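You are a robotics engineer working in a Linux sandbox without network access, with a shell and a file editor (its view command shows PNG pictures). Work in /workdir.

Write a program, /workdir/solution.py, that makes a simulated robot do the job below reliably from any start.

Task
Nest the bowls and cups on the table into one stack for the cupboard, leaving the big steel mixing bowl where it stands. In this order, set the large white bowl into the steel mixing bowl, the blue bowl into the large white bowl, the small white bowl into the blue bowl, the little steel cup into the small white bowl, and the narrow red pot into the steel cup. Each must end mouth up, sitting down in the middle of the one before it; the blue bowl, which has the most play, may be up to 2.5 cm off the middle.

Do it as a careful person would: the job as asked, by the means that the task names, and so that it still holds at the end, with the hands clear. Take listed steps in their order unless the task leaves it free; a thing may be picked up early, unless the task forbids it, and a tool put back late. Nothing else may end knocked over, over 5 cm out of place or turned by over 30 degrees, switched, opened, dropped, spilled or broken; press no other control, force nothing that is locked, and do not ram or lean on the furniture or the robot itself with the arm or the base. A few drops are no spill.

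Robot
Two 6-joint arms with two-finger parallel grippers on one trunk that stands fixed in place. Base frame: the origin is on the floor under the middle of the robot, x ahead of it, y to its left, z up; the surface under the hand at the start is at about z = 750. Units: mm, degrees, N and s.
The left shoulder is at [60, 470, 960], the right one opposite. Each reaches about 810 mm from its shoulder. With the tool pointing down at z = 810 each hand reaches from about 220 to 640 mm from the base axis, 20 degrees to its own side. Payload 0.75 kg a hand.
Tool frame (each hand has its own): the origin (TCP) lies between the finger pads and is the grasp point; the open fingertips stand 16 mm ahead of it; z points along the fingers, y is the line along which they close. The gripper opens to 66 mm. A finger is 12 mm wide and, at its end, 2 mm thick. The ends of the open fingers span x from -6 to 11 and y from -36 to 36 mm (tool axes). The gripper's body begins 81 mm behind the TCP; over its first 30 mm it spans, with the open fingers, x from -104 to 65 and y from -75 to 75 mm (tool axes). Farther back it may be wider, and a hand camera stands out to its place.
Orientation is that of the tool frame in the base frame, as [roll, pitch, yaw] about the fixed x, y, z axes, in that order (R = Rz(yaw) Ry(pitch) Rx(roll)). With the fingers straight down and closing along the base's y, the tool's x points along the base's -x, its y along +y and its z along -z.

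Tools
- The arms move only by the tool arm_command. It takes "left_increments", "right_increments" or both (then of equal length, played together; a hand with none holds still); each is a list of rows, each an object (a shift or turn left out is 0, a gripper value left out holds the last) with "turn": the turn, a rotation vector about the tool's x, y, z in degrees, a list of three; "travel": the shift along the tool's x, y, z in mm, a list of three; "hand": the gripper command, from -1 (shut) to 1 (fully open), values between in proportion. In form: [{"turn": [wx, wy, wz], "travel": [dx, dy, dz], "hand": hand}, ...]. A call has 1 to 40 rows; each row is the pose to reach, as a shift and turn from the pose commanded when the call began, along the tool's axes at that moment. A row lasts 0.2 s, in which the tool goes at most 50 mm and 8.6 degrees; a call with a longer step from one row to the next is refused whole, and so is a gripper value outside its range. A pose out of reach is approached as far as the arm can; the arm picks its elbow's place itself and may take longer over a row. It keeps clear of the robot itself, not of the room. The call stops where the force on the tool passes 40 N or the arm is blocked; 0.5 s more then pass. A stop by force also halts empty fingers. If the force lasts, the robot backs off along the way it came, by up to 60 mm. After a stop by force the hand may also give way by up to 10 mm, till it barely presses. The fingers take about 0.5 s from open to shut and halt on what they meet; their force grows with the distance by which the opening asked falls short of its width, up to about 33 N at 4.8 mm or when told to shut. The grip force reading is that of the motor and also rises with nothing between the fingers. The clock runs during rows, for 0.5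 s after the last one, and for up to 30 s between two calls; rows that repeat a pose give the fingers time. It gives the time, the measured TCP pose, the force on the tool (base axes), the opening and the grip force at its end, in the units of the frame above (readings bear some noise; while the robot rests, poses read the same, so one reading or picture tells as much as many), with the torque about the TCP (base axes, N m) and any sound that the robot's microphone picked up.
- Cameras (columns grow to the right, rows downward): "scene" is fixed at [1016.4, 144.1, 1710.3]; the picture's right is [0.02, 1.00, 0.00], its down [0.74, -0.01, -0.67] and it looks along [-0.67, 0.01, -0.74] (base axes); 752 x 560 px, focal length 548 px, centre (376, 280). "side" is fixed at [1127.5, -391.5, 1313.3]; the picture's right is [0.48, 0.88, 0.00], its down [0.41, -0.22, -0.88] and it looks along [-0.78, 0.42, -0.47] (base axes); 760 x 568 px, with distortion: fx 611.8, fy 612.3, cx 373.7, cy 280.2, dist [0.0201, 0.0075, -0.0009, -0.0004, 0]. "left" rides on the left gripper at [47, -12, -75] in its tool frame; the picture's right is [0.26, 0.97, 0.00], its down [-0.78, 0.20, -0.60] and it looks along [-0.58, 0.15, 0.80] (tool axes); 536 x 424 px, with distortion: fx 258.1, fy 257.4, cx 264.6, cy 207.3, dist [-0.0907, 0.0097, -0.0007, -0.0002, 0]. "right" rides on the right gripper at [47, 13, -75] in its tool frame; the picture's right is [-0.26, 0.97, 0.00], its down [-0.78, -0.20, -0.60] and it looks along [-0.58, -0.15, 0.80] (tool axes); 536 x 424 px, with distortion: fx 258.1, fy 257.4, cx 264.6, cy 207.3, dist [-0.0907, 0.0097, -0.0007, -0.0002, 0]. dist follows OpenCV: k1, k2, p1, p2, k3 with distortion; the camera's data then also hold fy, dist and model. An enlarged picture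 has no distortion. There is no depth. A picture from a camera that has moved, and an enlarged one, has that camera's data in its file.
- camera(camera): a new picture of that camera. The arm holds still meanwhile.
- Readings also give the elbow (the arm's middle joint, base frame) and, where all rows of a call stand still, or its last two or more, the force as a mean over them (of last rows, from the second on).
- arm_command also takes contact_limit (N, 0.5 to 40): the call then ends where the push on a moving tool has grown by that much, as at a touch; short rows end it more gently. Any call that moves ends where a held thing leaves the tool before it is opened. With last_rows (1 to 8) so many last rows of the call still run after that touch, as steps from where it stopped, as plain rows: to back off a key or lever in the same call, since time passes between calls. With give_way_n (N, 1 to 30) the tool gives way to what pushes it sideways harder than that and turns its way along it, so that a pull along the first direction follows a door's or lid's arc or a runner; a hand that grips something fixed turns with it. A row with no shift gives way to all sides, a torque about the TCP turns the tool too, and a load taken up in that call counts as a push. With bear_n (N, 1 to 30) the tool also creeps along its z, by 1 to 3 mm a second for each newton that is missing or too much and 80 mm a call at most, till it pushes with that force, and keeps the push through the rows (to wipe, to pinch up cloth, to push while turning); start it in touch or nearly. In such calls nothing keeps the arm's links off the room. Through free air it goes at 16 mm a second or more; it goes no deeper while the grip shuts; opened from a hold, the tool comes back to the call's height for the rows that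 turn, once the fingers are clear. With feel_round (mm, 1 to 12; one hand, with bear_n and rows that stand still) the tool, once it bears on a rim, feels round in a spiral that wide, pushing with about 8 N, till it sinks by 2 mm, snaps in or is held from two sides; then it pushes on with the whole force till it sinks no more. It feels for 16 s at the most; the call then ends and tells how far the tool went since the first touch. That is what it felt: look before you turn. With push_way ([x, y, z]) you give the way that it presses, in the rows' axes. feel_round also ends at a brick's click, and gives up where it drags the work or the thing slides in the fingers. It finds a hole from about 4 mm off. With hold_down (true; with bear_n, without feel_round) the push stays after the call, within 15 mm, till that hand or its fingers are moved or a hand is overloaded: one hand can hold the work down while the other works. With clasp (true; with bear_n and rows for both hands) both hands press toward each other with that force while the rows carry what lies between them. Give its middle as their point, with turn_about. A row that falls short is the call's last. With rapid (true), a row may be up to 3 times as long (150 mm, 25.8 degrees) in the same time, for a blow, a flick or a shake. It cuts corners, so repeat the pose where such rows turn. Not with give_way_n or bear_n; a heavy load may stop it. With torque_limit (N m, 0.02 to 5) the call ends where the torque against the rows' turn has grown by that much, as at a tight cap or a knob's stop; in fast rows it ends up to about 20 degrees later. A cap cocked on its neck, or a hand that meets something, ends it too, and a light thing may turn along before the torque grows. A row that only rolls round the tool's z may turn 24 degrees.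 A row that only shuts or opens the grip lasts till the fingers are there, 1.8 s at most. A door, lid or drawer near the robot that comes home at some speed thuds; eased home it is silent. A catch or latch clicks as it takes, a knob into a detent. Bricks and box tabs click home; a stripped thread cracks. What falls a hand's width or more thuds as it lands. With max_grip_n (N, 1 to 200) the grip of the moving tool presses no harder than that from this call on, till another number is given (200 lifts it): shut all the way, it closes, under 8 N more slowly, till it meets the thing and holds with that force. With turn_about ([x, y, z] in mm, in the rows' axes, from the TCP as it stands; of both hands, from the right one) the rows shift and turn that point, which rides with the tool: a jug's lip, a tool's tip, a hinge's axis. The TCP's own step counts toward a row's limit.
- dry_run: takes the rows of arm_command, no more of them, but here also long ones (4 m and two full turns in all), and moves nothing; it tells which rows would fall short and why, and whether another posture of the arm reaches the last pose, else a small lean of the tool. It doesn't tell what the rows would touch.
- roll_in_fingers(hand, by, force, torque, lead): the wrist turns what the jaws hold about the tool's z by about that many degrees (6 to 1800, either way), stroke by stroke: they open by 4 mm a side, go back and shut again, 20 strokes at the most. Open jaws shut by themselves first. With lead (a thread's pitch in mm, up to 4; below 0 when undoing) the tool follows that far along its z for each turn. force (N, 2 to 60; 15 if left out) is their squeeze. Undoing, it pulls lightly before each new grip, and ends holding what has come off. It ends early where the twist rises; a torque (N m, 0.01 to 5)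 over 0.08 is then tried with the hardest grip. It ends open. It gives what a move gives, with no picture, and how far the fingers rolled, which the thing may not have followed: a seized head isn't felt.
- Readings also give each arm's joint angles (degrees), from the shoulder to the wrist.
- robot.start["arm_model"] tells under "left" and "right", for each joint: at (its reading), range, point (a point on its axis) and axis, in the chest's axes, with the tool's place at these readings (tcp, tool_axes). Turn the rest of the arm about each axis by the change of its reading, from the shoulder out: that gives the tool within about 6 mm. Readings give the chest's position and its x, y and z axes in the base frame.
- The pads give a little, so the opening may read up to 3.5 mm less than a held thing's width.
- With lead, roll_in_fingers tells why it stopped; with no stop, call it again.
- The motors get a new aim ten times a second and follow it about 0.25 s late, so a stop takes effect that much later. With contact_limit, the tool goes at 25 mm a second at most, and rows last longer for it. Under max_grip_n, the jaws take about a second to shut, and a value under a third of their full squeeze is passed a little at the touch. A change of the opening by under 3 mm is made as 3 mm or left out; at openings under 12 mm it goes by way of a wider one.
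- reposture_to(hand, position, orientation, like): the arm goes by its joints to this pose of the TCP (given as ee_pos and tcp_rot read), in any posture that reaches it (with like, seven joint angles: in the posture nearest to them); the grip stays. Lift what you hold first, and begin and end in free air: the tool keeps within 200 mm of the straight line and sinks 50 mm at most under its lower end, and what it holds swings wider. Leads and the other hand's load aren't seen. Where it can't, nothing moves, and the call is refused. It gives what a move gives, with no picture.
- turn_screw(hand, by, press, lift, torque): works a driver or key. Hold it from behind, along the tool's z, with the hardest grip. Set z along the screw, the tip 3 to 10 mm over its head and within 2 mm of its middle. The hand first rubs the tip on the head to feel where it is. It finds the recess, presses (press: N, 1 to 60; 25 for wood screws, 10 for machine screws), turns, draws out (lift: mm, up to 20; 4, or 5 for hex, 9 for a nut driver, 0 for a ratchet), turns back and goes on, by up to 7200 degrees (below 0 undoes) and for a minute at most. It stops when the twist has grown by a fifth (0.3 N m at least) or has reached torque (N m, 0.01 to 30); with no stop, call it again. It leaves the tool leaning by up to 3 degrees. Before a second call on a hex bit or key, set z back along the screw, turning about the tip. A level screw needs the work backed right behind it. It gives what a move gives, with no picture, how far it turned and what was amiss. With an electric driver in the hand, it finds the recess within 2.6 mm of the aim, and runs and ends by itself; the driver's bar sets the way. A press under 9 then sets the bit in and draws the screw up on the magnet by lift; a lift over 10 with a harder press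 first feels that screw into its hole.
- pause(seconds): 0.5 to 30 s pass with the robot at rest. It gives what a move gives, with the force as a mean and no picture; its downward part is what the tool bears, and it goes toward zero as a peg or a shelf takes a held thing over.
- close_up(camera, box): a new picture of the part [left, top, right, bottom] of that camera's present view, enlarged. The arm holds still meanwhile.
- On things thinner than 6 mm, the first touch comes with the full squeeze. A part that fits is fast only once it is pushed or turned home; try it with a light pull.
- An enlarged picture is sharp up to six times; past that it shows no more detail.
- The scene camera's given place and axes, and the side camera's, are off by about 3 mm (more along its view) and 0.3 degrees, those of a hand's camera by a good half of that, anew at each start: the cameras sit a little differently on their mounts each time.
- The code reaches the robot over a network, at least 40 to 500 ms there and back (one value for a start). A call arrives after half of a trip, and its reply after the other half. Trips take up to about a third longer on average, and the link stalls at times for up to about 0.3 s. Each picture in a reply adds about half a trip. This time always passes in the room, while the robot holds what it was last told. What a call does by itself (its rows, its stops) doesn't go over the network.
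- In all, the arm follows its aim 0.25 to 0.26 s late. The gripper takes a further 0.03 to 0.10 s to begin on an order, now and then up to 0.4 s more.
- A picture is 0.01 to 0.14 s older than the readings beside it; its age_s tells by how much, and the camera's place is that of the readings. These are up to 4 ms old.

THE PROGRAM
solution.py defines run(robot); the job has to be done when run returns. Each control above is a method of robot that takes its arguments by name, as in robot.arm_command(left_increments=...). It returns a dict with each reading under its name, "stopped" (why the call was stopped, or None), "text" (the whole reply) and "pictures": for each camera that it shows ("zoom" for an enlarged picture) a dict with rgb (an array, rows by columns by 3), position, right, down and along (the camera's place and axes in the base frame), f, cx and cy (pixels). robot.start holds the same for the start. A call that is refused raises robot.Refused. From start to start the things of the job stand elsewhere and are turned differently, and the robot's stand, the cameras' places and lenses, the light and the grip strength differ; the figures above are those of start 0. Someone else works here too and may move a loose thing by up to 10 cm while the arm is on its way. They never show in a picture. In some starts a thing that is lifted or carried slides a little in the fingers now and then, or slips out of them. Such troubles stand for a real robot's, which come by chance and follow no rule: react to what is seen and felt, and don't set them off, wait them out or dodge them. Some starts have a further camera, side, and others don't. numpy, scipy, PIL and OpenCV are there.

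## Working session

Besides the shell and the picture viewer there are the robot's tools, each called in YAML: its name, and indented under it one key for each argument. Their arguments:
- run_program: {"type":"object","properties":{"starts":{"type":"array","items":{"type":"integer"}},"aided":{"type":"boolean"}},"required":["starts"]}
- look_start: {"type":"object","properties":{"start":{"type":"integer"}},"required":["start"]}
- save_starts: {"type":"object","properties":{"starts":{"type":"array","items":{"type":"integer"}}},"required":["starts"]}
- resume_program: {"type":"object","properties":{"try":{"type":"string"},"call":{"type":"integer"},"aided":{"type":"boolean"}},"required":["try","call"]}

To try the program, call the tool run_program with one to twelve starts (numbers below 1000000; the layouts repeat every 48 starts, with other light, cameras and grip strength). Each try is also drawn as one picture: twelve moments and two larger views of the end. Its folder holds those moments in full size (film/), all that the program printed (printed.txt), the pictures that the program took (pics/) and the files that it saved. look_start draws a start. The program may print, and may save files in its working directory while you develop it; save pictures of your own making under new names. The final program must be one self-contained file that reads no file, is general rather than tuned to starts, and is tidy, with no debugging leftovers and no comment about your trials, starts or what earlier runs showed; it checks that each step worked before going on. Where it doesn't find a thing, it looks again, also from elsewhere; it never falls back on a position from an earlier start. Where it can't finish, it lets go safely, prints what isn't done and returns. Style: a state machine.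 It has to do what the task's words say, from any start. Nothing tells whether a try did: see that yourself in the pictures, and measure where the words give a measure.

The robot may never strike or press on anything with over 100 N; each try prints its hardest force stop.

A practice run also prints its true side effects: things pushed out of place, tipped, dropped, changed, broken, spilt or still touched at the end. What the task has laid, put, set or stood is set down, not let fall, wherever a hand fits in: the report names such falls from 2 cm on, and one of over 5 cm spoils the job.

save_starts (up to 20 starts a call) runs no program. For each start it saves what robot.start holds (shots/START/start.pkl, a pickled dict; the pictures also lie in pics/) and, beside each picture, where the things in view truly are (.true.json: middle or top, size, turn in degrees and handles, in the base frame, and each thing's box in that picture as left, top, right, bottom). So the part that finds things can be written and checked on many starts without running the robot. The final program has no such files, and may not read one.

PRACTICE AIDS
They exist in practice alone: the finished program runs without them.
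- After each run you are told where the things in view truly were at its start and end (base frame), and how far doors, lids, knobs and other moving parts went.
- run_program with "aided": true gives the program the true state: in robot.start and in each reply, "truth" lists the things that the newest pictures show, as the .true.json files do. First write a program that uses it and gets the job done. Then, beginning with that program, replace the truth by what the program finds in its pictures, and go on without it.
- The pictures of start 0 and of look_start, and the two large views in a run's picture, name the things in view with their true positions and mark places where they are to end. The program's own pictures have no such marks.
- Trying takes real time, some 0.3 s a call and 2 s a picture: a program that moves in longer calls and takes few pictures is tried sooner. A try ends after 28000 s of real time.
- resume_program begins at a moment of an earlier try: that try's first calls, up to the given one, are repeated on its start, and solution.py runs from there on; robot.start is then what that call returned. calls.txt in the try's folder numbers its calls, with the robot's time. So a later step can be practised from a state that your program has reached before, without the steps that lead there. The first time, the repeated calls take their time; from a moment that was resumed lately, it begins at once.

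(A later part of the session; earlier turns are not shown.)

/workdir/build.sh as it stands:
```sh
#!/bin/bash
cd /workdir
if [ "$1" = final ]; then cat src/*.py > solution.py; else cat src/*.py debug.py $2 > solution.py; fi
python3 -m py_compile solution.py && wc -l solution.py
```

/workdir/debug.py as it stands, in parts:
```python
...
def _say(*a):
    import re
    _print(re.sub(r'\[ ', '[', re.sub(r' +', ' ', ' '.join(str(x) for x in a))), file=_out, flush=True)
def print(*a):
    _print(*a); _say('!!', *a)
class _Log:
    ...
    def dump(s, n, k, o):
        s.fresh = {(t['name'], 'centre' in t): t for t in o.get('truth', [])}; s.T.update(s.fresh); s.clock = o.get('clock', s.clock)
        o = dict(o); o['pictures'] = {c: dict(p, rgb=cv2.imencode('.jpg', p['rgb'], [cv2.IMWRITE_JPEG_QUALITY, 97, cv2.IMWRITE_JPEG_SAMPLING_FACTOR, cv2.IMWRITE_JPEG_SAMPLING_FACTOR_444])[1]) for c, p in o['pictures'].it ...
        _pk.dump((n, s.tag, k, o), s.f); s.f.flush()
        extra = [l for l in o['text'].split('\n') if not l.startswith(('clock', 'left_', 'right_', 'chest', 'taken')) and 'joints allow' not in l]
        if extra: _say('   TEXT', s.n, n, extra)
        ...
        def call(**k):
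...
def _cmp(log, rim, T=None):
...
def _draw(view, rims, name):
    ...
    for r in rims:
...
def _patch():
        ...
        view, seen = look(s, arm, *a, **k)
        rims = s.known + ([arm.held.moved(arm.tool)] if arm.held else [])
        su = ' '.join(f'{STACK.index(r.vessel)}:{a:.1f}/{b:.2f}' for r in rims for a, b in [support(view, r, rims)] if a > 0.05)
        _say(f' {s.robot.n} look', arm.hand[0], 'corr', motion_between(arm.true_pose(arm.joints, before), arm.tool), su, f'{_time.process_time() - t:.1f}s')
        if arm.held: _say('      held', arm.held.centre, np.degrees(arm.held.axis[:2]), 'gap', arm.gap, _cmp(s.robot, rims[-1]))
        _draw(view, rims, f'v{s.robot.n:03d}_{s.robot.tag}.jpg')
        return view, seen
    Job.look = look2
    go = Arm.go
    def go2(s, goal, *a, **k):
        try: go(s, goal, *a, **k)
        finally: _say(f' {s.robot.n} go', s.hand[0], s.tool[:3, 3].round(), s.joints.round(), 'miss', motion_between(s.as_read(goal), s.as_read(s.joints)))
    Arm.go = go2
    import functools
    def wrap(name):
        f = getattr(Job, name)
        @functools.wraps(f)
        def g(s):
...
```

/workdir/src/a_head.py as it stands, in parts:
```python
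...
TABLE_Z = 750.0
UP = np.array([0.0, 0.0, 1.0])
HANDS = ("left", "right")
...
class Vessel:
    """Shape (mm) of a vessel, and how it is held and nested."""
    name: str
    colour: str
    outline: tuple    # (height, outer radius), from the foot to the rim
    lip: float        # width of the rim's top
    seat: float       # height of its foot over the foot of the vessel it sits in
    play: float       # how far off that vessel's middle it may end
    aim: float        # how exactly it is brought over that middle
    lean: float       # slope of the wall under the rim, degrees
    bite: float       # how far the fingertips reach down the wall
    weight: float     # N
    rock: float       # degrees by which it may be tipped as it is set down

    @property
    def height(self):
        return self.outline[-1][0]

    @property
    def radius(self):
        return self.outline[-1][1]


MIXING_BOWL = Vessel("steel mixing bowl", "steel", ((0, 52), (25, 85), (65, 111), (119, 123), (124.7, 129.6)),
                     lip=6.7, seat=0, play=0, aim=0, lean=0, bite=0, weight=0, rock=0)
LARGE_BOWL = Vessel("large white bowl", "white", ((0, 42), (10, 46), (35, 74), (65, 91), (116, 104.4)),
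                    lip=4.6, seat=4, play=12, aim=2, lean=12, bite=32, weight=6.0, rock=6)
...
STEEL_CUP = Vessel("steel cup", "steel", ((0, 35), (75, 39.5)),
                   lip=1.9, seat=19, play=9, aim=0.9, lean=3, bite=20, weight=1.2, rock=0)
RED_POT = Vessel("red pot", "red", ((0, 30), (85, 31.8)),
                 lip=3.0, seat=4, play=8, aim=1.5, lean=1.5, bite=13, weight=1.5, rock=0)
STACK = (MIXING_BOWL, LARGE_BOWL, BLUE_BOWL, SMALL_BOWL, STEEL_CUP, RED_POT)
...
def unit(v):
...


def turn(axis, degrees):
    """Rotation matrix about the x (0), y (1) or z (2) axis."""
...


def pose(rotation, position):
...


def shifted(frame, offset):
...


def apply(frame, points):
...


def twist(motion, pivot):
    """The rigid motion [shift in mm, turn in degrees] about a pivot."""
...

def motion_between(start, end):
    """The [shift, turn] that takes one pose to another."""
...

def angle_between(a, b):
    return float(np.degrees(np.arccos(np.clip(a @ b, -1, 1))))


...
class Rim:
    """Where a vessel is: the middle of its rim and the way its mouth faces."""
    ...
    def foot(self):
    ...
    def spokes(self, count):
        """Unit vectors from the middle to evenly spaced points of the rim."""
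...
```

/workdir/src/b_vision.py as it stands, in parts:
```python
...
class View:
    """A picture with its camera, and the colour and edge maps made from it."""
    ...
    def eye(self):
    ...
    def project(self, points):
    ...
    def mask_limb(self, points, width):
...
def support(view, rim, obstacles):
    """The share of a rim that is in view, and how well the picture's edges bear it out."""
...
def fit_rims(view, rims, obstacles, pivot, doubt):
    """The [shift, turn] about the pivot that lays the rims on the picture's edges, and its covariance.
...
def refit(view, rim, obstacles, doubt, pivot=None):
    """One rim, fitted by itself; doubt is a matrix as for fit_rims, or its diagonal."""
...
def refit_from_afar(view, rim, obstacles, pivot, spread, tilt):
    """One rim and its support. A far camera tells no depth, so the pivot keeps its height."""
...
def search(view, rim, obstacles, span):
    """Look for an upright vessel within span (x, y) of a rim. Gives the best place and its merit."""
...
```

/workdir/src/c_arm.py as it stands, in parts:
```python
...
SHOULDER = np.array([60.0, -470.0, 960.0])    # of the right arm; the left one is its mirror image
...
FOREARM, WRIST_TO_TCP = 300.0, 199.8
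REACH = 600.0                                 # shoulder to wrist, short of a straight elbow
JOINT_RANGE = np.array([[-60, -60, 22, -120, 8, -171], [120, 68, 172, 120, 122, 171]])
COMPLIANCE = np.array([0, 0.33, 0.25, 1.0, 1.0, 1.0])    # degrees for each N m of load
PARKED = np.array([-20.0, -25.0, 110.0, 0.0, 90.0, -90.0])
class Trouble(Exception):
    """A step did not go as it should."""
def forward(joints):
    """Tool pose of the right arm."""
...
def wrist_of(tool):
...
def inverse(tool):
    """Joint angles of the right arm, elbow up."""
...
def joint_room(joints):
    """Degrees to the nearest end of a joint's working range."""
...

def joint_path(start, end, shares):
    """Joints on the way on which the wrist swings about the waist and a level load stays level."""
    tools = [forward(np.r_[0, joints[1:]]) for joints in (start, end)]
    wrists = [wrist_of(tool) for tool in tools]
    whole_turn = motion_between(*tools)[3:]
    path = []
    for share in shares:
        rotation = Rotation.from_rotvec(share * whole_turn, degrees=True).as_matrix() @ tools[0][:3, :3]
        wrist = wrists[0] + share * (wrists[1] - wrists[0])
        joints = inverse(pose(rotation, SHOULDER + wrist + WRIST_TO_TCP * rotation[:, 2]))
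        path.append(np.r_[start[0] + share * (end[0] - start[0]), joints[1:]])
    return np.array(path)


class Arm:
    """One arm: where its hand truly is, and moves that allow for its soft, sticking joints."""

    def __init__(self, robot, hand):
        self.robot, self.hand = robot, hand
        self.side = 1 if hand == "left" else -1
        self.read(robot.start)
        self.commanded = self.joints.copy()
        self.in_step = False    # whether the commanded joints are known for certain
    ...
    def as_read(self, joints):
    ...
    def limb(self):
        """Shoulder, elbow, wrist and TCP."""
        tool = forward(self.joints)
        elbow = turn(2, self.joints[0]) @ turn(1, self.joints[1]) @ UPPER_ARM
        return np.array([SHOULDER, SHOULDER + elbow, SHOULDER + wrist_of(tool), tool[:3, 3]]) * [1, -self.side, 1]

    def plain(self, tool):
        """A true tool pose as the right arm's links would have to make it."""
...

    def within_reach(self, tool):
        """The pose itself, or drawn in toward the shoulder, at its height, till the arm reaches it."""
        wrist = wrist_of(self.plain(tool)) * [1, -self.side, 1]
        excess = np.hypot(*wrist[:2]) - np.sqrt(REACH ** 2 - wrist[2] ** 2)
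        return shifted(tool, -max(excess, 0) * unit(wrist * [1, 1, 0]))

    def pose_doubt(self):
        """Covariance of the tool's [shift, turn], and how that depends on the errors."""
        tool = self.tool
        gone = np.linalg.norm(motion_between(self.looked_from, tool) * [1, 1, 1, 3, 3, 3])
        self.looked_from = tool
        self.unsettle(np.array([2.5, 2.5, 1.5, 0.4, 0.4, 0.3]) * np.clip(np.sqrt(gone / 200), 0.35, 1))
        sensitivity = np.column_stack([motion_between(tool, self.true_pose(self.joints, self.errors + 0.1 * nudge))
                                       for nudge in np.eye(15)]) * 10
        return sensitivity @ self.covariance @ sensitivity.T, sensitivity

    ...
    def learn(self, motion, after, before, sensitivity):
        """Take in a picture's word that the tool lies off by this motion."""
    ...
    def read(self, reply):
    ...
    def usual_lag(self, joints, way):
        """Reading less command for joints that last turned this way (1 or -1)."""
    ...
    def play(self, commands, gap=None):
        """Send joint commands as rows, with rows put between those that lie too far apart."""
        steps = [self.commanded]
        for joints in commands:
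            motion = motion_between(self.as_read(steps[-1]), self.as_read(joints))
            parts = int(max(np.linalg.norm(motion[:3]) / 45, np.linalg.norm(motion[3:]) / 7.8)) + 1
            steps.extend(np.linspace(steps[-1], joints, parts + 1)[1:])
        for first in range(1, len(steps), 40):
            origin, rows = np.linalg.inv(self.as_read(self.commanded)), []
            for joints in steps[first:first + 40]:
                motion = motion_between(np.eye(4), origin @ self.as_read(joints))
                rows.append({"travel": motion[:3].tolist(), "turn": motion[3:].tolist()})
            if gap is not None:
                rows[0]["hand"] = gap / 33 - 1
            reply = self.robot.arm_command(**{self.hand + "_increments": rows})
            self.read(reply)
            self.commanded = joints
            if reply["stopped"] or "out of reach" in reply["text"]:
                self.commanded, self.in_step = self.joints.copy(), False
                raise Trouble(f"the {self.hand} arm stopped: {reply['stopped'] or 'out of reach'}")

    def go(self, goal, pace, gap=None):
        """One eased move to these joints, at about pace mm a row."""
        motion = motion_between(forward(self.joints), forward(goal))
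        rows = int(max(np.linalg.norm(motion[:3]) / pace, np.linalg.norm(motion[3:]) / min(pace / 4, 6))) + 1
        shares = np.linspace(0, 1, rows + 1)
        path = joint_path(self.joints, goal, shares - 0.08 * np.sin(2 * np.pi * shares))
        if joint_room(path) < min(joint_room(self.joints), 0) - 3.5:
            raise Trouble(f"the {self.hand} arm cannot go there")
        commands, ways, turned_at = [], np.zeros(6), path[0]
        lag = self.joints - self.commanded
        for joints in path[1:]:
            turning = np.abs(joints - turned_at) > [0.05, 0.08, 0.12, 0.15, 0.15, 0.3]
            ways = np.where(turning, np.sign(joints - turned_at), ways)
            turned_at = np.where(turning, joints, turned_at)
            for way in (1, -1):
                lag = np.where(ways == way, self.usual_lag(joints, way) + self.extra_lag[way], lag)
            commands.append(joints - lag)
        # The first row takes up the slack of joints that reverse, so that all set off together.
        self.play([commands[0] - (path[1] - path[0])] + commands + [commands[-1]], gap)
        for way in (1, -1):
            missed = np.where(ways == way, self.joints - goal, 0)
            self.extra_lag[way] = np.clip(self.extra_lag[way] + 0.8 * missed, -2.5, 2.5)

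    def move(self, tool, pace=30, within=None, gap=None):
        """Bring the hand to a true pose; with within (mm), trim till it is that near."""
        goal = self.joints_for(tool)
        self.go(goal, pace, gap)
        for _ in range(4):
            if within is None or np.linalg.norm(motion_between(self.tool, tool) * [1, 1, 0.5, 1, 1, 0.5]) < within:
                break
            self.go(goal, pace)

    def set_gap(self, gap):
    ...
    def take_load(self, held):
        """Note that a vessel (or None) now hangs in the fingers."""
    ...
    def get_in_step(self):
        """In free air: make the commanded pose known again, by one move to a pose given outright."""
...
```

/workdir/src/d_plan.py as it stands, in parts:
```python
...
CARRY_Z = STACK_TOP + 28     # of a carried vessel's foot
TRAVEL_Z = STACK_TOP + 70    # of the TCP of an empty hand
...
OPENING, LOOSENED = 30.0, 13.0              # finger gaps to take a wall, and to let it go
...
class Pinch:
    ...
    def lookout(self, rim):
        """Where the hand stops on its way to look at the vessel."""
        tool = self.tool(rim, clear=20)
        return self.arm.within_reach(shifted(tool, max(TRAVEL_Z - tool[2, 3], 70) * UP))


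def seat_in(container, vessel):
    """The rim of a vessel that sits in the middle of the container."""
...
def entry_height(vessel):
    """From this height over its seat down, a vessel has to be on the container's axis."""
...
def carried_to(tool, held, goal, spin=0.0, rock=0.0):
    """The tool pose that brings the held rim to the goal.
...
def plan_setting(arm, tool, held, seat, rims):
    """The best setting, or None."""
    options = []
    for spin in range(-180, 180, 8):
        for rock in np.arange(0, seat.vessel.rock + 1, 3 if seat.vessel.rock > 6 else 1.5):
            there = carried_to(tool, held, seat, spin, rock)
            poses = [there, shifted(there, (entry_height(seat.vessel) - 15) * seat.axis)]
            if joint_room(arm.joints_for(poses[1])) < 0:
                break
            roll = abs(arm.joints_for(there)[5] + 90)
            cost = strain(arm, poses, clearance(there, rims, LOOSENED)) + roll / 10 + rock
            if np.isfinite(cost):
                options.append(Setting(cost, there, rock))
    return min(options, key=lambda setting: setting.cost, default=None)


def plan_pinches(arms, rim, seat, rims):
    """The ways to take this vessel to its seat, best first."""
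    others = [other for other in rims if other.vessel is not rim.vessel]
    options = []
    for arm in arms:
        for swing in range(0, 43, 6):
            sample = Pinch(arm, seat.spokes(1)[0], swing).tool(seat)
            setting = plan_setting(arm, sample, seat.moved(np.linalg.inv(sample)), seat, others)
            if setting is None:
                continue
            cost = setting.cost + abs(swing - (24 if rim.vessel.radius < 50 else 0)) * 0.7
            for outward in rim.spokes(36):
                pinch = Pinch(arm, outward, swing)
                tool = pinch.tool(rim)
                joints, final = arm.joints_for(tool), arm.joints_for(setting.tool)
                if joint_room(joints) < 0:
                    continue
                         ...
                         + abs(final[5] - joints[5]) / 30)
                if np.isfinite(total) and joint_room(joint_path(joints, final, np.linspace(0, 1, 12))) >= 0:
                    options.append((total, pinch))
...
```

View /tmp/m.jpg

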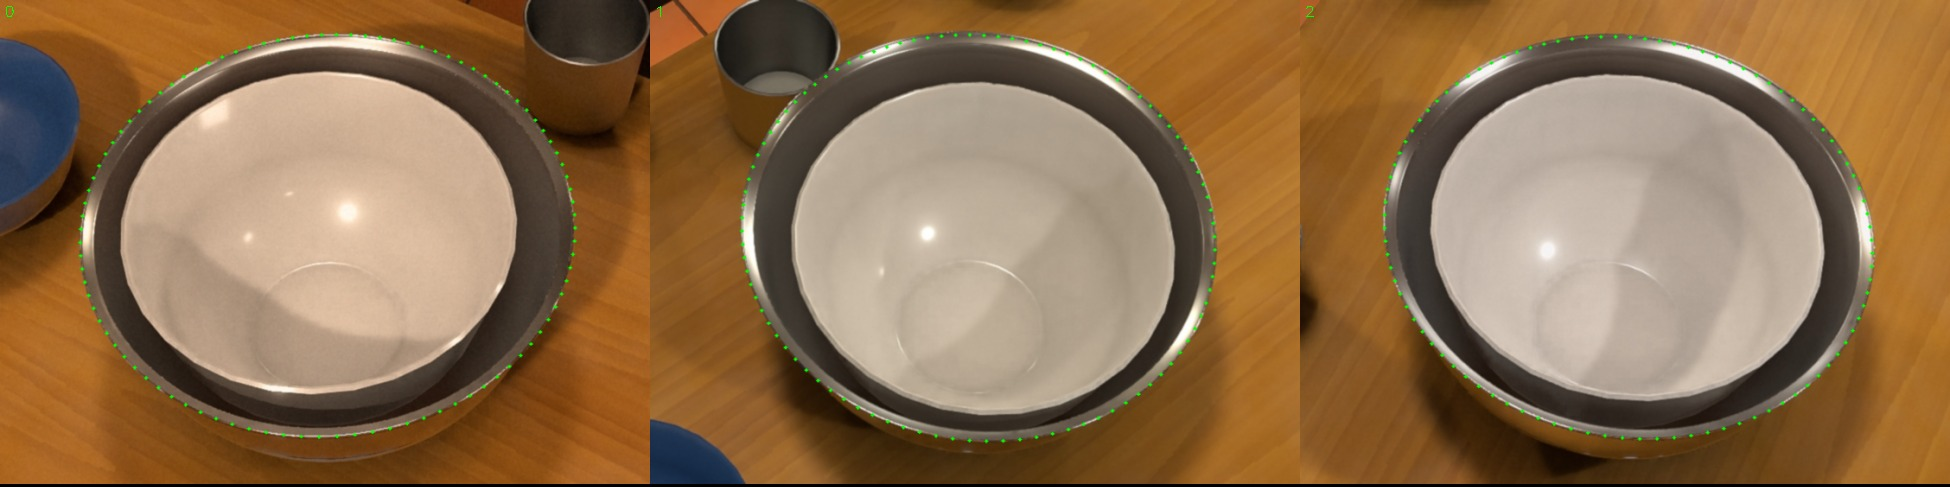

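```bash
cd /workdir && python3 - <<'E'
s=open('src/c_arm.py').read()
s=s.replace('''REACH = 600.0                                 # shoulder to wrist, short of a straight elbow
''','''EASY_REACH = 565.0                            # shoulder to wrist
STRETCHED = 68.0                              # elbow angle
''')
old=s[s.index("def joint_path("):s.index("class Arm:")]
new='''def leg(start, end, pace, straight=True):
    """Joints, row by row, on an eased way on which the hand swings about the waist and a level load stays level."""
    motion = motion_between(forward(start), forward(end))
    rows = int(max(np.linalg.norm(motion[:3]) / pace, np.linalg.norm(motion[3:]) / min(pace / 4, 6))) + 1
    shares = np.linspace(0, 1, rows + 1)
    first, last = (forward(np.r_[0, joints[1:]]) for joints in (start, end))
    whole_turn = motion_between(first, last)[3:]
    path = []
    for share in shares - 0.08 * np.sin(2 * np.pi * shares):
        between = start + share * (end - start)
        rotation = Rotation.from_rotvec(share * whole_turn, degrees=True).as_matrix() @ first[:3, :3]
        if straight:
            wrist = (1 - share) * wrist_of(first) + share * wrist_of(last)
        else:
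            wrist = wrist_of(forward(np.r_[0, between[1:]]))
        path.append(np.r_[between[0], inverse(pose(rotation, SHOULDER + wrist + WRIST_TO_TCP * rotation[:, 2]))[1:]])
    return np.array(path)


def route(start, end, pace):
    """The legs of a move, at about pace mm a row.

    Where the shoulder and the elbow of a stretched arm turn against each other, their friction
    reads as a force that stops the call. There the joint that lifts the hand goes first.
    """
    path = leg(start, end, pace)
    opposed = np.diff(path[:, 1:3], axis=0).prod(1) < -1e-3
    rows = np.flatnonzero(opposed & (np.minimum(path[:-1, 2], path[1:, 2]) < STRETCHED))
    if len(rows) == 0:
        return [path]
    before, after = path[rows[0]], path[rows[-1] + 1]
    lifted = np.r_[after[0], np.minimum(before, after)[1:3], after[3:]]
    corner = inverse(shifted(forward(after), wrist_of(forward(lifted)) - wrist_of(forward(after))))
    legs = ((start, before, True), (before, corner, False), (corner, after, False), (after, end, True))
    return [leg(a, b, pace, straight) for a, b, straight in legs if np.abs(a - b).max() > 0.01]


'''
s=s.replace(old,new)
old=s[s.index("    def within_reach("):s.index("    def pose_doubt(")]
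new='''    def raised(self, tool, offset):
        """The pose, shifted, and leant about the foot of its load so that the arm need not stretch further."""
        reach = np.clip(np.linalg.norm(wrist_of(self.plain(tool))), EASY_REACH, 600)
        tool = shifted(tool, offset)
        pivot = self.held.moved(tool).foot if self.held else tool[:3, 3]
        for _ in range(4):
            wrist = wrist_of(self.plain(tool)) * [1, -self.side, 1]
            lean = max(np.linalg.norm(wrist) - reach, 0) / (SHOULDER[2] + wrist[2] - pivot[2])
            tool = twist(np.r_[0, 0, 0, np.degrees(lean) * unit(np.cross(wrist, UP))], pivot) @ tool
        return tool

'''
s=s.replace(old,new)
old=s[s.index("    def go(self"):s.index("    def move(self")]
new='''    def go(self, goal, pace, gap=None):
        """One move to these joints, each led by its lag."""
        legs = route(self.joints, goal, pace)
        if joint_room(np.vstack(legs)) < min(joint_room(self.joints), 0) - 3.5:
            raise Trouble(f"the {self.hand} arm cannot go there")
        commands, lag, last_ways = [], self.joints - self.commanded, np.zeros(6)
        for path in legs:
            ways, turned_at, rows = np.zeros(6), path[0], []
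            for joints in path[1:]:
                turning = np.abs(joints - turned_at) > [0.05, 0.08, 0.12, 0.15, 0.15, 0.3]
                ways = np.where(turning, np.sign(joints - turned_at), ways)
                turned_at = np.where(turning, joints, turned_at)
                ahead, back = (self.usual_lag(joints, way) + self.extra_lag[way] for way in (1, -1))
                lag[1:3] = (ahead + back)[1:3] / 2
                lag = np.select([ways > 0, ways < 0], [ahead, back], lag)
                rows.append(joints - lag)
            # The first row takes up the slack of joints that reverse, so that all set off together.
            commands += [rows[0] - (path[1] - path[0])] + rows + [rows[-1]] * 2
            last_ways = np.where(ways == 0, last_ways, ways)
        self.play(commands[:-1], gap)
        for way in (1, -1):
            missed = np.where(last_ways == way, self.joints - goal, 0)
            self.extra_lag[way] = np.clip(self.extra_lag[way] + 0.6 * missed, -1.2, 1.2)
        self.last_ways = last_ways

'''
s=s.replace(old,new)
open('src/c_arm.py','w').write(s)

s=open('src/d_plan.py').read()
s=s.replace("return self.arm.within_reach(shifted(tool, max(TRAVEL_Z - tool[2, 3], 70) * UP))","return self.arm.raised(tool, max(TRAVEL_Z - tool[2, 3], 70) * UP)")
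s=s.replace('''            poses = [there, shifted(there, (entry_height(seat.vessel) - 15) * seat.axis)]
''','''            poses = [there, shifted(there, entry_height(seat.vessel) / 3 * seat.axis)]
''')
s=s.replace("joint_room(joint_path(joints, final, np.linspace(0, 1, 12))) >= 0","joint_room(leg(joints, final, 60)) >= 0")
open('src/d_plan.py','w').write(s)
E
cat > src/e_job.py <<'E'

# -------------------------------------------------------------------- the job

WORK_MIDDLE, WORK_SPAN = (480.0, 0.0), (310, 520)
FIXED_CAMERA_DOUBT = np.diag([4, 4, 4, 0.35, 0.35, 0.35])
MOST_TROUBLES = 8    # with one vessel


class Job:
    """The state machine. Each state is a method that returns the next state."""

    def __init__(self, robot):
        self.robot = robot
        self.arms = [Arm(robot, hand) for hand in HANDS]
        self.fixed_cameras = [name for name in ("scene", "side") if name in robot.start["pictures"]]
        self.scene = View(robot.start["pictures"]["scene"])
        self.rims = {}     # where each vessel that is not in a hand was last seen
        self.level = 1     # so many vessels make up the stack
        self.troubles = {vessel: 0 for vessel in STACK}
        self.arm = self.arms[0]
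        self.pinch = self.setting = self.taken_from = None

    def run(self):
        state = self.prepare
        while state:
            try:
                state = state()
            except (Trouble, self.robot.Refused) as trouble:
                print(f"{state.__name__}: {trouble}")
                state = self.after_trouble(state)

    def after_trouble(self, state):
        if state == self.give_up:
            return None
        self.troubles[self.vessel] += 1
        return self.give_up if self.troubles[self.vessel] > MOST_TROUBLES else self.recover

    @property
    def vessel(self):
        return STACK[min(self.level, len(STACK) - 1)]

    @property
    def known(self):
        return list(self.rims.values())

    @property
    def carried(self):
        return [arm.load for arm in self.arms if arm.held]

    @property
    def seat(self):
        return seat_in(self.rims[STACK[self.level - 1]], self.vessel)

    # ---- seeing

    def align(self, view, pivot, doubt):
        """Correct the view's camera by the rims in it, and follow vessels that have been moved.

        Gives the vessels seen and the covariance of the correction.
        """
        given = view.frame
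        for again in (True, False):
            view.frame = given
            motion, covariance = fit_rims(view, self.known, self.carried, pivot, doubt)
            view.frame = np.linalg.inv(twist(motion, pivot)) @ given
            marks = {rim.vessel: support(view, rim, self.known + self.carried) for rim in self.known}
            seen = [vessel for vessel, (share, borne) in marks.items() if share > 0.1 and borne > 0.6]
            missing = [vessel for vessel, (share, borne) in marks.items() if share > 0.25 and borne <= 0.6]
            if sum(marks[vessel][0] for vessel in seen) < 0.15:
                view.frame, seen = given, []
            if not (again and self.follow(view, missing, seen)):
                break
        for vessel in seen:
            if marks[vessel][0] > 0.45 and vessel in STACK[self.level:]:
                self.rims[vessel] = refit(view, self.rims[vessel], self.known + self.carried, [1, 1, 0, 0, 0, 0])
        return seen, covariance

    def follow(self, view, missing, seen):
        """Look round for vessels that are not where they were. Tells whether any was found."""
        stack, moved = STACK[:self.level], False
        if any(vessel in seen for vessel in stack):
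            missing = [vessel for vessel in missing if vessel not in stack]
        for vessel in missing:
            if vessel in stack[1:]:
                continue
            found, merit = search(view, self.rims[vessel], self.known + self.carried, (135, 135))
            if merit > 0.65:
                offset = (found.centre - self.rims[vessel].centre) * [1, 1, 0]
                for member in stack if vessel in stack else [vessel]:
                    self.rims[member] = self.rims[member].moved(pose(np.eye(3), offset))
                moved = True
        return moved

    def room_view(self, picture):
        view = View(picture)
        for arm in self.arms:
            view.mask_limb(arm.limb, 130)
        return view

    def look_from_room(self, camera="scene"):
        view = self.room_view(self.robot.camera(camera=camera)["pictures"][camera])
        return view, self.align(view, view.eye, FIXED_CAMERA_DOUBT)[0]

    def look_closely(self, rims):
        """An enlarged picture of these rims from the scene camera."""
        rings = self.scene.project(np.vstack([rim.centre + (rim.vessel.radius + 25) * rim.spokes(24) for rim in rims]))
        middle, half = (rings.max(0) + rings.min(0)) / 2, np.maximum(np.ptp(rings, axis=0) / 2, [72, 54])
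        box = np.clip([middle - half, middle + half], 0, self.scene.size).astype(int)
        return self.room_view(self.robot.close_up(camera="scene", box=box.ravel().tolist())["pictures"]["zoom"])

    def measure_stack(self, vessels):
        """Fit these rims one by one in an enlarged picture. Gives it and the vessels that it bears out."""
        view, seen = self.look_closely([self.rims[MIXING_BOWL]] + self.carried), []
        for vessel in vessels:
            rim, tilt = self.rims[vessel], 0 if vessel is MIXING_BOWL else 5 if vessel.radius < 50 else 1.5
            rim, (share, borne) = refit_from_afar(view, rim, self.known + self.carried, rim.foot, 7, tilt)
            if share > 0.25 and borne > 0.6:
                self.rims[vessel] = rim
                seen.append(vessel)
        self.closeup = view
        return view, seen

    def look(self, arm):
        """A picture from a hand: tells where the hand, what it holds and the vessels round it are."""
        view, tool = arm.view(), arm.tool
        held_seen = arm.held and self.find_held(view, arm)
        before, sensitivity = arm.pose_doubt()
        seen, after = self.align(view, tool[:3, 3], np.linalg.cholesky(before))
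        if seen:
            motion = motion_between(tool, view.frame @ np.linalg.inv(arm.camera_mount))
            arm.learn(motion, after, before, sensitivity)
        return view, seen + ([arm.held.vessel] if held_seen else [])

    def find_held(self, view, arm):
        """Fit the held vessel, which may have slid in the fingers. Tells whether enough of it shows."""
        tool = arm.tool
        doubt = np.kron(np.eye(2), tool[:3, :3]) * [2, 1.5, 2.5, 3, 4, 5]
        fits = []
        for scale in (1, 2.5):
            rim = refit(view, arm.load, [], scale * doubt, tool[:3, 3])
            fits.append((*support(view, rim, []), rim))
            if fits[-1][1] > 0.85:
                break
        share, borne, rim = max(fits, key=lambda fit: fit[1])
        if borne > 0.6:
            arm.held = rim.moved(np.linalg.inv(tool))
        return borne > 0.6 and share > 0.3

    def watch_load(self, over_stack=False):
        """See how the held vessel hangs; where the hand's camera shows too little, from the scene camera."""
        arm, seen = self.arm, self.look(self.arm)[1]
        if self.vessel in seen and (not over_stack or any(vessel in seen for vessel in STACK[:self.level])):
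            return
        view, seen = self.measure_stack(STACK[:self.level]) if over_stack else (self.look_closely(self.carried), [])
        if over_stack and not seen:
            raise Trouble("the stack is not where it was")
        pinched = arm.tool[:3, 3]
        rim, (share, borne) = refit_from_afar(view, arm.load, self.known, pinched, 10, 3)
        self.closeup = view
        if share < 0.25 or borne < 0.6:
            raise Trouble(f"the {self.vessel.name} does not hang as it should")
        # A tilt is laid to the vessel's swinging in the fingers, a shift to the arm.
        tilt = Rotation.align_vectors([rim.axis], [arm.load.axis])[0].as_rotvec(degrees=True)
        arm.held = arm.load.moved(np.linalg.inv(arm.tool) @ twist(np.r_[0, 0, 0, tilt], pinched))
        arm.errors[9:12] += rim.centre - arm.load.centre

    def search_table(self, view):
        """Add the vessels that this view shows standing on the table."""
        for vessel in (*STACK[:4], RED_POT, STEEL_CUP):
            if vessel not in self.rims:
                anywhere = Rim(vessel, np.r_[WORK_MIDDLE, TABLE_Z + vessel.height], UP)
                found, merit = search(view, anywhere, self.known, WORK_SPAN)
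                if merit > 0.6:
                    self.rims[vessel] = replace(found, centre=np.r_[found.centre[:2], anywhere.centre[2]])

    # ---- moving

    def raise_hand(self, arm):
        if arm.tool[2, 3] < TRAVEL_Z - 10:
            arm.move(arm.raised(arm.tool, (TRAVEL_Z - arm.tool[2, 3]) * UP), pace=20)
        arm.get_in_step()

    def park(self, arm):
        if np.abs(arm.joints - PARKED).max() > 6:
            self.raise_hand(arm)
            arm.go(PARKED, 40, OPENING)

    def overlook(self, arm, x, y):
        """Look down on the table from over this place (y counts toward the arm's own side)."""
        self.raise_hand(arm)
        facing = turn(2, 180 - 50 * arm.side) @ turn(0, 180) @ turn(1, 15)
        arm.move(pose(facing, (x, arm.side * y, 1060)), pace=40, gap=14)
        return self.look(arm)

    def over_seat(self, height):
        """The tool pose that has the held vessel this far over its seat."""
        arm, seat = self.arm, self.seat
        return arm.raised(carried_to(self.setting.tool, arm.held, seat, rock=self.setting.rock), height * seat.axis)

    def let_go(self):
        """Open just enough to free the wall, and draw the fingers off it."""
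        arm, vessel = self.arm, self.arm.held.vessel
        arm.take_load(None)
        arm.set_gap(LOOSENED)
        away = -(arm.tool[:3, :3] @ turn(1, -self.pinch.swing))[:, 2]
        arm.move(arm.raised(arm.tool, (vessel.bite + 15) * away), pace=5)

    # ---- the states

    def prepare(self):
        """Let each hand find out where it truly is, and take both out of the scene camera's way."""
        self.search_table(self.scene)
        for arm in self.arms:
            self.overlook(arm, 340, 210)
            self.park(arm)
        return self.survey

    def survey(self):
        """Find every vessel, from the room's cameras or else from the hands."""
        for camera in self.fixed_cameras:
            if camera == "scene" or len(self.rims) < len(STACK):
                self.search_table(self.look_from_room(camera)[0])
        for place in ((300, 120), (300, 330), (470, 250)):
            for arm in self.arms:
                if len(self.rims) < len(STACK):
                    self.search_table(self.overlook(arm, *place)[0])
                    self.park(arm)
        if len(self.rims) < len(STACK):
            raise Trouble("cannot find the " + ", ".join(v.name for v in STACK if v not in self.rims))
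        return self.choose

    def choose(self):
        """Pick the hand and the pinch for the next vessel."""
        pinches = plan_pinches(self.arms, self.rims[self.vessel], self.seat, self.known)
        if not pinches:
            raise Trouble(f"no hand can bring the {self.vessel.name} to the stack")
        self.pinch, self.arm = pinches[0], pinches[0].arm
        return self.approach

    def approach(self):
        """Bring the open fingers astride the wall, looking again at each stage."""
        arm, pinch, vessel = self.arm, self.pinch, self.vessel
        planned = self.rims[vessel].centre
        arm.move(pinch.lookout(self.rims[vessel]), pace=40, gap=OPENING)
        for clear in (16, None, None, None, None):
            if vessel not in self.look(arm)[1] or np.linalg.norm(self.rims[vessel].centre - planned) > 20:
                raise Trouble(f"the {vessel.name} is not where it was")
            goal = pinch.tool(self.rims[vessel], clear)
            miss = motion_between(arm.tool, goal)
            if np.linalg.norm(miss[:3]) < 3 and abs(miss[2]) < 1.8:
                break
            arm.move(goal, pace=12 if clear is None else 20, within=1.6 if clear is None else 4)
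        return self.grip

    def grip(self):
        arm = self.arm
        self.taken_from = self.rims.pop(self.vessel)
        arm.take_load(self.taken_from.moved(np.linalg.inv(arm.tool)))
        arm.set_gap(0)
        self.look(arm)
        return self.lift

    def lift(self):
        """Raise the vessel to carrying height and see how it hangs."""
        arm = self.arm
        if arm.load.foot[2] < CARRY_Z - 5:
            arm.move(arm.raised(arm.tool, (CARRY_Z - arm.load.foot[2]) * UP), pace=14)
        arm.get_in_step()
        self.watch_load()
        return self.carry

    def carry(self):
        arm = self.arm
        self.setting = plan_setting(arm, arm.tool, arm.held, self.seat, self.known)
        if self.setting is None:
            raise Trouble(f"the {self.vessel.name} cannot be set in as it is held")
        arm.move(self.over_seat(CARRY_Z - self.seat.foot[2]), pace=25)
        return self.lower

    def lower(self):
        """Go down the container's axis by stages, centring at each."""
        arm, planned = self.arm, self.seat.centre
        self.look_from_room()
        self.look(arm)
        for height, pace, within in ((entry_height(self.vessel), 15, 3), (6, 6, self.vessel.aim)):
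            for _ in range(4):
                if np.linalg.norm(self.seat.centre - planned) > 15:
                    return self.lift
                arm.move(self.over_seat(height), pace, within)
                self.watch_load(over_stack=True)
                if distance_between(arm.tool, self.over_seat(height)) < 1.5 * within:
                    break
        return self.release

    def release(self):
        arm = self.arm
        arm.move(self.over_seat(-3), pace=3)
        self.look(arm)
        self.rims[self.vessel] = self.seat
        self.let_go()
        self.park(arm)
        self.level += 1
        return self.inspect

    def inspect(self):
        self.look_from_room()
        self.measure_stack(STACK[:self.level])
        return self.choose if self.level < len(STACK) else None

    def recover(self):
        arm = self.arm
        arm.read(self.robot.pause(seconds=1))
        if arm.held and arm.pinching:
            return self.lift
        if arm.held:
            self.let_go()
        for arm in self.arms:
            self.park(arm)
        return self.survey

    def give_up(self):
        return None


def run(robot):
    Job(robot).run()
E
python3 - <<'E'
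s=open('/workdir/src/c_arm.py').read()
s=s.replace('''    @property
    def limb(self):
        """Shoulder, elbow, wrist and TCP."""
        tool = forward(self.joints)''','''    @property
    def load(self):
        return self.held.moved(self.tool)

    @property
    def pinching(self):
        return 0.6 < self.gap < 11

    @property
    def limb(self):
        """Shoulder, elbow, wrist and the gripper's body."""
        tool = forward(self.joints)''')
s=s.replace("SHOULDER + wrist_of(tool), tool[:3, 3]]) * [1, -self.side, 1]","SHOULDER + wrist_of(tool), apply(tool, (0, 0, -70))]) * [1, -self.side, 1]")
s=s.replace("np.linalg.norm(motion_between(self.tool, tool) * [1, 1, 0.5, 1, 1, 0.5]) < within","distance_between(self.tool, tool) < within")
s=s.replace('''                raise Trouble(f"the {self.hand} arm stopped: {reply['stopped'] or 'out of reach'}")
''','''                raise Trouble(reply["stopped"] or f"out of the {self.hand} arm's reach")
            if self.held and not self.pinching:
                raise Trouble(f"the wall of the {self.held.vessel.name} is not between the fingers")
''')
open('/workdir/src/c_arm.py','w').write(s)
s=open('/workdir/src/a_head.py').read()
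s=s.replace('''def angle_between(''','''def distance_between(start, end):
    """How far apart two poses are; a degree counts as a millimetre, height and heading count half."""
    return float(np.linalg.norm(motion_between(start, end) * [1, 1, 0.5, 1, 1, 0.5]))


def angle_between(''')
open('/workdir/src/a_head.py','w').write(s)
s=open('/workdir/debug.py').read()
s=s.replace("    go = Arm.go\n","""    watch = Job.watch_load
    def watch2(s, *a, **k):
        n = s.robot.n
        try: watch(s, *a, **k)
        finally:
            if s.robot.n > n + 1 and hasattr(s, 'closeup'):
                rims = s.known + s.carried; _draw(s.closeup, rims, f'v{s.robot.n:03d}_afar.jpg')
                _say(f' {s.robot.n} afar', '%.1f/%.2f' % support(s.closeup, s.arm.load, rims), _cmp(s.robot, s.arm.load))
    Job.watch_load = watch2
    go = Arm.go
    _lagf = open('lag.txt', 'w')
""")
s=s.replace("        try: go(s, goal, *a, **k)\n","""        try:
            go(s, goal, *a, **k)
            tool = s.as_read(s.joints); tq = np.zeros(6)
            if s.held: tq = -s.held.vessel.weight * np.degrees([apply(s.as_read(s.joints + n) - tool, s.held.centre)[2] for n in np.eye(6)]) / 1000
            _print(s.robot.tag, STACK.index(s.held.vessel) if s.held else 0, *s.joints, *(s.joints - s.commanded), *s.last_ways, *tq, *(s.joints - goal), file=_lagf, flush=True)
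""")
s=s.replace("s.as_read(s.joints)))\n    Arm.go","s.as_read(s.joints)), 'F', s.robot.F[s.hand])\n    Arm.go")
s=s.replace("        o = dict(o); o['pictures']","        if 'left_contact_force' in o: s.F = {h: round(np.linalg.norm(o[h + '_contact_force'])) for h in HANDS}\n        o = dict(o); o['pictures']")
s=s.replace("and 'joints allow' not in l]","and 'joints allow' not in l and 'of its own' not in l]")
s=s.replace("def print(*a):\n    _print(*a);","def print(*a):\n    _print(str(a[0])[:110]);")
open('/workdir/debug.py','w').write(s)
E
sed -i 's/^MOST_TROUBLES = 8/MOST_TROUBLES = 3/' src/e_job.py; ./build.sh; python3 t_plan.py 1 26
```

```text
1276 solution.py
1 [480.  50.]
   1 l sw0 [ 18  11 118   0  37 -91] cl[93. 93.] -> [ 44  30  83   0  56 -94] cl[65.  8.] rock6.0 c7
   2 r sw18 [  25   24  108    0   24 -141] cl[ 57. 144.] -> [  51   55   41  -11   68 -126] cl[31.  9.] rock12 c18
   3 l sw0 [  33   -5  151   16   25 -140] cl[ 30. 188.] -> [ 45  36  76   0  56 -86] cl[44. 11.] rock4.5 c5
   4 l sw18 [ 67  25 104 -24  45 -85] cl[36. 56.] -> [ 50  41  65 -18  66 -92] cl[43. 14.] rock0.0 c2
   5 l sw24 [ 78  37  80 -27  54 -96] cl[ 33. 102.] -> [ 52  44  57 -24  75 -86] cl[51. 11.] rock0.0 c3
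 14.0 | 26 [580.   0.]
   1 l sw18 [  12   31   88    0   38 -145] cl[ 90. 147.] -> [ 44  53  43 -16  70 -97] cl[51.  6.] rock6.0 c17
   2 r sw30 [ 24  32  98 -40  26 -89] cl[ 55. 125.] -> [  42   60   34  -15   58 -146] cl[12.  9.] rock15 c71
   3 l sw24 [ 52  37  84 -14  80   0] cl[32. 96.] -> [  43   56   41  -15   60 -116] cl[24. -0.] rock4.5 c104
   4 r sw30 [  53   35   90  -21   26 -138] cl[46. 33.] -> [  41   59   34  -10   56 -151] cl[19. 12.] rock0.0 c34
   5 r sw36 [43 35 89  0 91  3] cl[ 78. 166.] -> [  42   53   44  -11   47 -155] cl[25.  9.] rock0.0 c11
 4.9 | 
```

run_program:
  starts: [1,2,26,5]
  aided: true

```text
start 1: the program ran to its end; ended at 366 s after 179 calls; force stops 3, the hardest at 40 N; side effects: none; picture: runs/011_start1/film.png
truly, at the start (base frame, mm): serving bowl middle [520.0, 310.0, 808.0], turned -90.0 degrees; mixing bowl top [480.0, 50.0, 754.0], turned -90.0 degrees; fruit bowl middle [500.0, -200.0, 786.0], turned -90.0 degrees; serving bowl top [520.0, 310.0, 761.0], turned -90.0 degrees; cereal bowl middle [262.0, 263.0, 785.0], turned -97.0 degrees; fruit bowl top [500.0, -200.0, 761.0], turned -90.0 degrees; dosing cup middle [285.0, 51.0, 788.0], turned -8.0 degrees; bowl top [262.0, 263.0, 761.0], turned -97.0 degrees; spoon pot middle [236.0, -63.0, 793.0], turned 132.0 degrees; grinder cup top [285.0, 51.0, 754.0], turned -8.0 degrees; steel mixing bowl middle [480.0, 50.0, 812.0], turned -90.0 degrees
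truly, at the end (base frame, mm): serving bowl middle [484.0, 43.0, 812.0], turned -109.0 degrees; fruit bowl middle [495.0, 45.0, 801.0], turned -84.0 degrees; cereal bowl middle [497.0, 43.0, 810.0], turned -63.0 degrees; dosing cup middle [497.0, 43.0, 832.0], turned 37.0 degrees; spoon pot middle [498.0, 45.0, 843.0], turned -145.0 degrees
prepare: the right arm cannot go there
release: stopped in row 7 (right hand): the force on the tool passed its limit at 40 N (the readings are from 
lift: stopped in row 3 (right hand): the force on the tool passed its limit at 40 N (the readings are from aft
release: stopped in row 6 (right hand): the force on the tool passed its limit at 40 N (the readings are from

start 2: the program ran to its end; ended at 160 s after 87 calls; force stops 0; side effects: bowl tipped; picture: runs/011_start2/film.png
truly, at the start (base frame, mm): serving bowl middle [520.0, 310.0, 808.0], turned -90.0 degrees; mixing bowl top [480.0, 50.0, 754.0], turned -90.0 degrees; fruit bowl middle [500.0, -200.0, 786.0], turned -90.0 degrees; serving bowl top [520.0, 310.0, 761.0], turned -90.0 degrees; cereal bowl middle [253.0, 284.0, 785.0], turned 91.0 degrees; fruit bowl top [500.0, -200.0, 761.0], turned -90.0 degrees; dosing cup middle [281.0, -36.0, 788.0], turned 176.0 degrees; bowl top [253.0, 284.0, 761.0], turned 91.0 degrees; spoon pot middle [251.0, -270.0, 793.0], turned 154.0 degrees; grinder cup top [281.0, -36.0, 754.0], turned 176.0 degrees; steel mixing bowl middle [480.0, 50.0, 812.0], turned -90.0 degrees
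truly, at the end (base frame, mm): serving bowl middle [481.0, 43.0, 812.0], turned -108.0 degrees; mixing bowl top [480.0, 50.0, 754.0], turned -90.0 degrees; fruit bowl middle [484.0, 50.0, 801.0], turned -85.0 degrees; serving bowl top [481.0, 43.0, 765.0], turned -108.0 degrees; cereal bowl middle [613.0, 1089.0, 43.0], turned -26.0 degrees; fruit bowl top [484.0, 50.0, 776.0], turned -85.0 degrees; dosing cup middle [281.0, -36.0, 788.0], turned 176.0 degrees; spoon pot middle [251.0, -270.0, 793.0], turned 154.0 degrees; grinder cup top [281.0, -36.0, 754.0], turned 176.0 degrees
lift: stopped in row 11 (left hand): the held thing left the tool; the commanded pose is now the measured one
survey: the left arm cannot go there
survey: the left arm cannot go there
survey: the left arm cannot go there

start 26: the program ran to its end; ended at 86 s after 50 calls; force stops 0; side effects: none; picture: runs/011_start26/film.png
truly, at the start (base frame, mm): serving bowl middle [620.0, 260.0, 808.0], turned -90.0 degrees; mixing bowl top [580.0, 0.0, 754.0], turned -90.0 degrees; fruit bowl middle [600.0, -250.0, 786.0], turned -90.0 degrees; serving bowl top [620.0, 260.0, 761.0], turned -90.0 degrees; cereal bowl middle [400.0, 210.0, 785.0], turned -90.0 degrees; fruit bowl top [600.0, -250.0, 761.0], turned -90.0 degrees; dosing cup middle [398.0, -4.0, 788.0], turned -3.0 degrees; bowl top [400.0, 210.0, 761.0], turned -90.0 degrees; spoon pot middle [331.0, -252.0, 793.0], turned -36.0 degrees; grinder cup top [398.0, -4.0, 754.0], turned -3.0 degrees; steel mixing bowl middle [580.0, 0.0, 812.0], turned -90.0 degrees
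truly, at the end (base frame, mm): serving bowl middle [583.0, -1.0, 812.0], turned -76.0 degrees; mixing bowl top [580.0, 0.0, 754.0], turned -90.0 degrees; fruit bowl middle [600.0, -250.0, 786.0], turned -90.0 degrees; serving bowl top [583.0, -1.0, 765.0], turned -76.0 degrees; cereal bowl middle [400.0, 210.0, 785.0], turned -90.0 degrees; fruit bowl top [600.0, -250.0, 761.0], turned -90.0 degrees; dosing cup middle [398.0, -4.0, 788.0], turned -3.0 degrees; bowl top [400.0, 210.0, 761.0], turned -90.0 degrees; spoon pot middle [331.0, -252.0, 793.0], turned -36.0 degrees; grinder cup top [398.0, -4.0, 754.0], turned -3.0 degrees
choose: no hand can bring the blue bowl to the stack
choose: no hand can bring the blue bowl to the stack
choose: no hand can bring the blue bowl to the stack
choose: no hand can bring the blue bowl to the stack

start 5: the program ran to its end; ended at 330 s after 165 calls; force stops 1, the hardest at 40 N; side effects: none; picture: runs/011_start5/film.png
truly, at the start (base frame, mm): serving bowl middle [570.0, 260.0, 808.0], turned -90.0 degrees; mixing bowl top [530.0, 0.0, 754.0], turned -90.0 degrees; fruit bowl middle [550.0, -250.0, 786.0], turned -90.0 degrees; serving bowl top [570.0, 260.0, 761.0], turned -90.0 degrees; cereal bowl middle [306.0, 229.0, 785.0], turned -91.0 degrees; fruit bowl top [550.0, -250.0, 761.0], turned -90.0 degrees; dosing cup middle [288.0, 9.0, 788.0], turned 21.0 degrees; bowl top [306.0, 229.0, 761.0], turned -91.0 degrees; spoon pot middle [280.0, -336.0, 793.0], turned -21.0 degrees; grinder cup top [288.0, 9.0, 754.0], turned 21.0 degrees; steel mixing bowl middle [530.0, 0.0, 812.0], turned -90.0 degrees
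truly, at the end (base frame, mm): serving bowl middle [532.0, -4.0, 812.0], turned -104.0 degrees; fruit bowl middle [538.0, 1.0, 801.0], turned -91.0 degrees; cereal bowl middle [538.0, 1.0, 810.0], turned -88.0 degrees; dosing cup middle [538.0, 0.0, 832.0], turned 43.0 degrees; spoon pot middle [538.0, 1.0, 843.0], turned 131.0 degrees
lower: stopped in row 3 (left hand): the force on the tool passed its limit at 40 N (the readings are from aft
```

```bash
cd /workdir && sed -n '/== choose small/,$p' runs/011_start2/dbg.txt | cut -c1-170 | head -32; python3 t_truth.py runs/011_start2 66 80 | grep -o "^[0-9]* [a-z_]* [a-z]*\|cere([^ ]*" | tr '\n' ' '; echo; grep -B3 -A1 "^!!" runs/011_start1/dbg.txt runs/011_start5/dbg.txt -h | grep -v TEXT | cut -c1-150
```

```text
== choose small white bowl call 65 t=122.3
 pinch left 0 [-0.2 1. 0. ]
== approach small white bowl call 65 t=122.3
 66 go l [243. 362. 945.] [25. -29. 140. 10. 61. -147.] miss [-0.9 0.6 0.7 0.1 -0.3 0.2] F 7
 67 look l corr [0.2 -1.9 1.9 0.3 -0.4 0.1] 3:0.9/1.00 4:0.8/0.87 0.4s
 68 go l [244. 359. 851.] [24. -14. 151. 16. 37. -157.] miss [0.4 -0.9 0.6 -0.3 -0.3 -0.3] F 8
 69 look l corr [0.8 -0.3 0.1 0. 0.2 -0. ] 3:0.7/1.00 0.3s
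 70 go l [246. 355. 821.] [26. -7. 153. 19. 28. -159.] miss [1.4 0.2 -0.2 0.2 0.1 0.1] F 8
 71 look l corr [-0.1 0.3 0.2 0.1 -0. 0. ] 3:0.7/1.00 0.3s
== grip small white bowl call 71 t=135.5
 73 look l corr [0. 0. 0. 0. 0. 0.] 3:0.5/1.00 0.2s
 held [-7.6 56.2 12.2] [-1.9 8. ] gap 4.5 mid [250.7 294.6 786. ] ax [-2.5 3.3] err [2.7 9.6 -0. ] T.tilt 4 [-2. 2.]
== lift small white bowl call 73 t=137.3
 TEXT 74 arm_command ['heard: thud', 'stopped in row 11 (left hand): the held thing left the tool; the commanded pose is now the measured one']
 74 go l [247. 354. 960.] [26. -29. 138. 10. 63. -146.] miss [0.8 -0.3 -12. -0.3 -0.8 -0.3] F 3
!! lift: stopped in row 11 (left hand): the held thing left the tool; the commanded pose is now the measured one
== recover small white bowl call 74 t=140.8
 77 go l [246. 360. 993.] [24. -33. 134. 10. 70. -147.] miss [0.6 -0.2 4.7 -0.5 -1. 0.3] F 10
 79 go l [291. 566. 1083.] [-20. -25. 110. 0. 90. -90.] miss [-0.2 -0.4 -0.2 -0. 0. -0.2] F 14
== survey small white bowl call 79 t=151.9
 81 go l [291. 566. 1083.] [-20. -25. 110. 0. 90. -90.] miss [-9.7 450.9 25. -10.1 -10.6 -22.5] F 14
!! survey: the left arm cannot go there
== recover small white bowl call 81 t=151.9
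== survey small white bowl call 82 t=155.3
 84 go l [291. 566. 1083.] [-20. -25. 110. 0. 90. -90.] miss [-9.7 450.9 25. -10.1 -10.6 -22.5] F 13
!! survey: the left arm cannot go there
== recover small white bowl call 84 t=155.3
== survey small white bowl call 85 t=158.7
 87 go l [291. 566. 1083.] [-20. -25. 110. 0. 90. -90.] miss [-9.7 450.9 25. -10.1 -10.6 -22.5] F 14
!! survey: the left arm cannot go there
== give_up small white bowl call 87 t=158.7
66 arm_co appro cere(253,284,785) 67 camera appro cere(253,284,785) 68 arm_co appro cere(253,284,785) 69 camera appro cere(253,284,785) 70 arm_co appro cere(253,284,785) 71 camera appro cere(253,284,785) 72 arm_co grip cere(248,285,786)t4 73 camera grip cere(248,285,786)t4 74 arm_co lift cere(522,950,105)t61 75 pause recov cere(611,1087,43)t52 76 arm_co recov cere(613,1089,43)t54 77 arm_co recov cere(613,1089,43)t54 78 repost recov cere(613,1089,43)t54 79 arm_co recov cere(613,1089,43)t54 80 camera surve cere(613,1089,43)t54 
 3 look l corr [-9.2 5.7 6.3 1.3 2.3 -0.2] 0:0.1/1.00 1:0.4/1.00 3:0.8/1.00 4:0.2/0.87 0.4s
 4 go l [279. 552. 1091.] [-20. -25. 110. -0. 90. -90.] miss [-0.4 -0. 3.4 0.5 -0.5 0.1] F 13
 5 go r [284. -65. 1100.] [61. 25. 47. -0. 108. 61.] miss [-55.5 145.4 40. 6. -14.2 -49.6] F 13
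!! prepare: the right arm cannot go there
== recover large white bowl call 5 t=12.4
--
== release blue bowl call 59 t=116.6
 60 go r [445. 2. 862.] [50. 54. 41. -2. 76. -91.] miss [2.5 2.2 16.3 0. 0.2 -0.2] F 34
!! release: stopped in row 7 (right hand): the force on the tool passed its limit at 40 N (the readings are from after the stop); the commanded pose i
== recover blue bowl call 60 t=119.8
--
== lift blue bowl call 61 t=121.6
 62 go r [446. 4. 871.] [50. 53. 41. -2. 75. -91.] miss [6.6 8.2 -103.7 -4.2 3.5 -0.1] F 22
!! lift: stopped in row 3 (right hand): the force on the tool passed its limit at 40 N (the readings are from after the stop); the commanded pose is n
== recover blue bowl call 62 t=123.0
--
== release blue bowl call 74 t=142.6
 75 go r [447. -1. 860.] [50. 53. 43. -1. 73. -96.] miss [1.9 1.5 14.9 0.2 -0.3 0. ] F 25
!! release: stopped in row 6 (right hand): the force on the tool passed its limit at 40 N (the readings are from after the stop); the commanded pose i
== recover blue bowl call 75 t=145.9
--
 110 go l [542. 35. 868.] [46. 56. 39. -13. 64. -145.] miss [-0.7 -0.4 -2.5 0.1 0.1 -0.1] F 24
 111 go l [543. 34. 874.] [46. 56. 38. -13. 65. -145.] miss [0.7 -0.6 3.2 0. -0.3 -0.1] F 32
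!! lower: stopped in row 3 (left hand): the force on the tool passed its limit at 40 N (the readings are from after the stop); the commanded pose is n
== recover steel cup call 111 t=220.7
```

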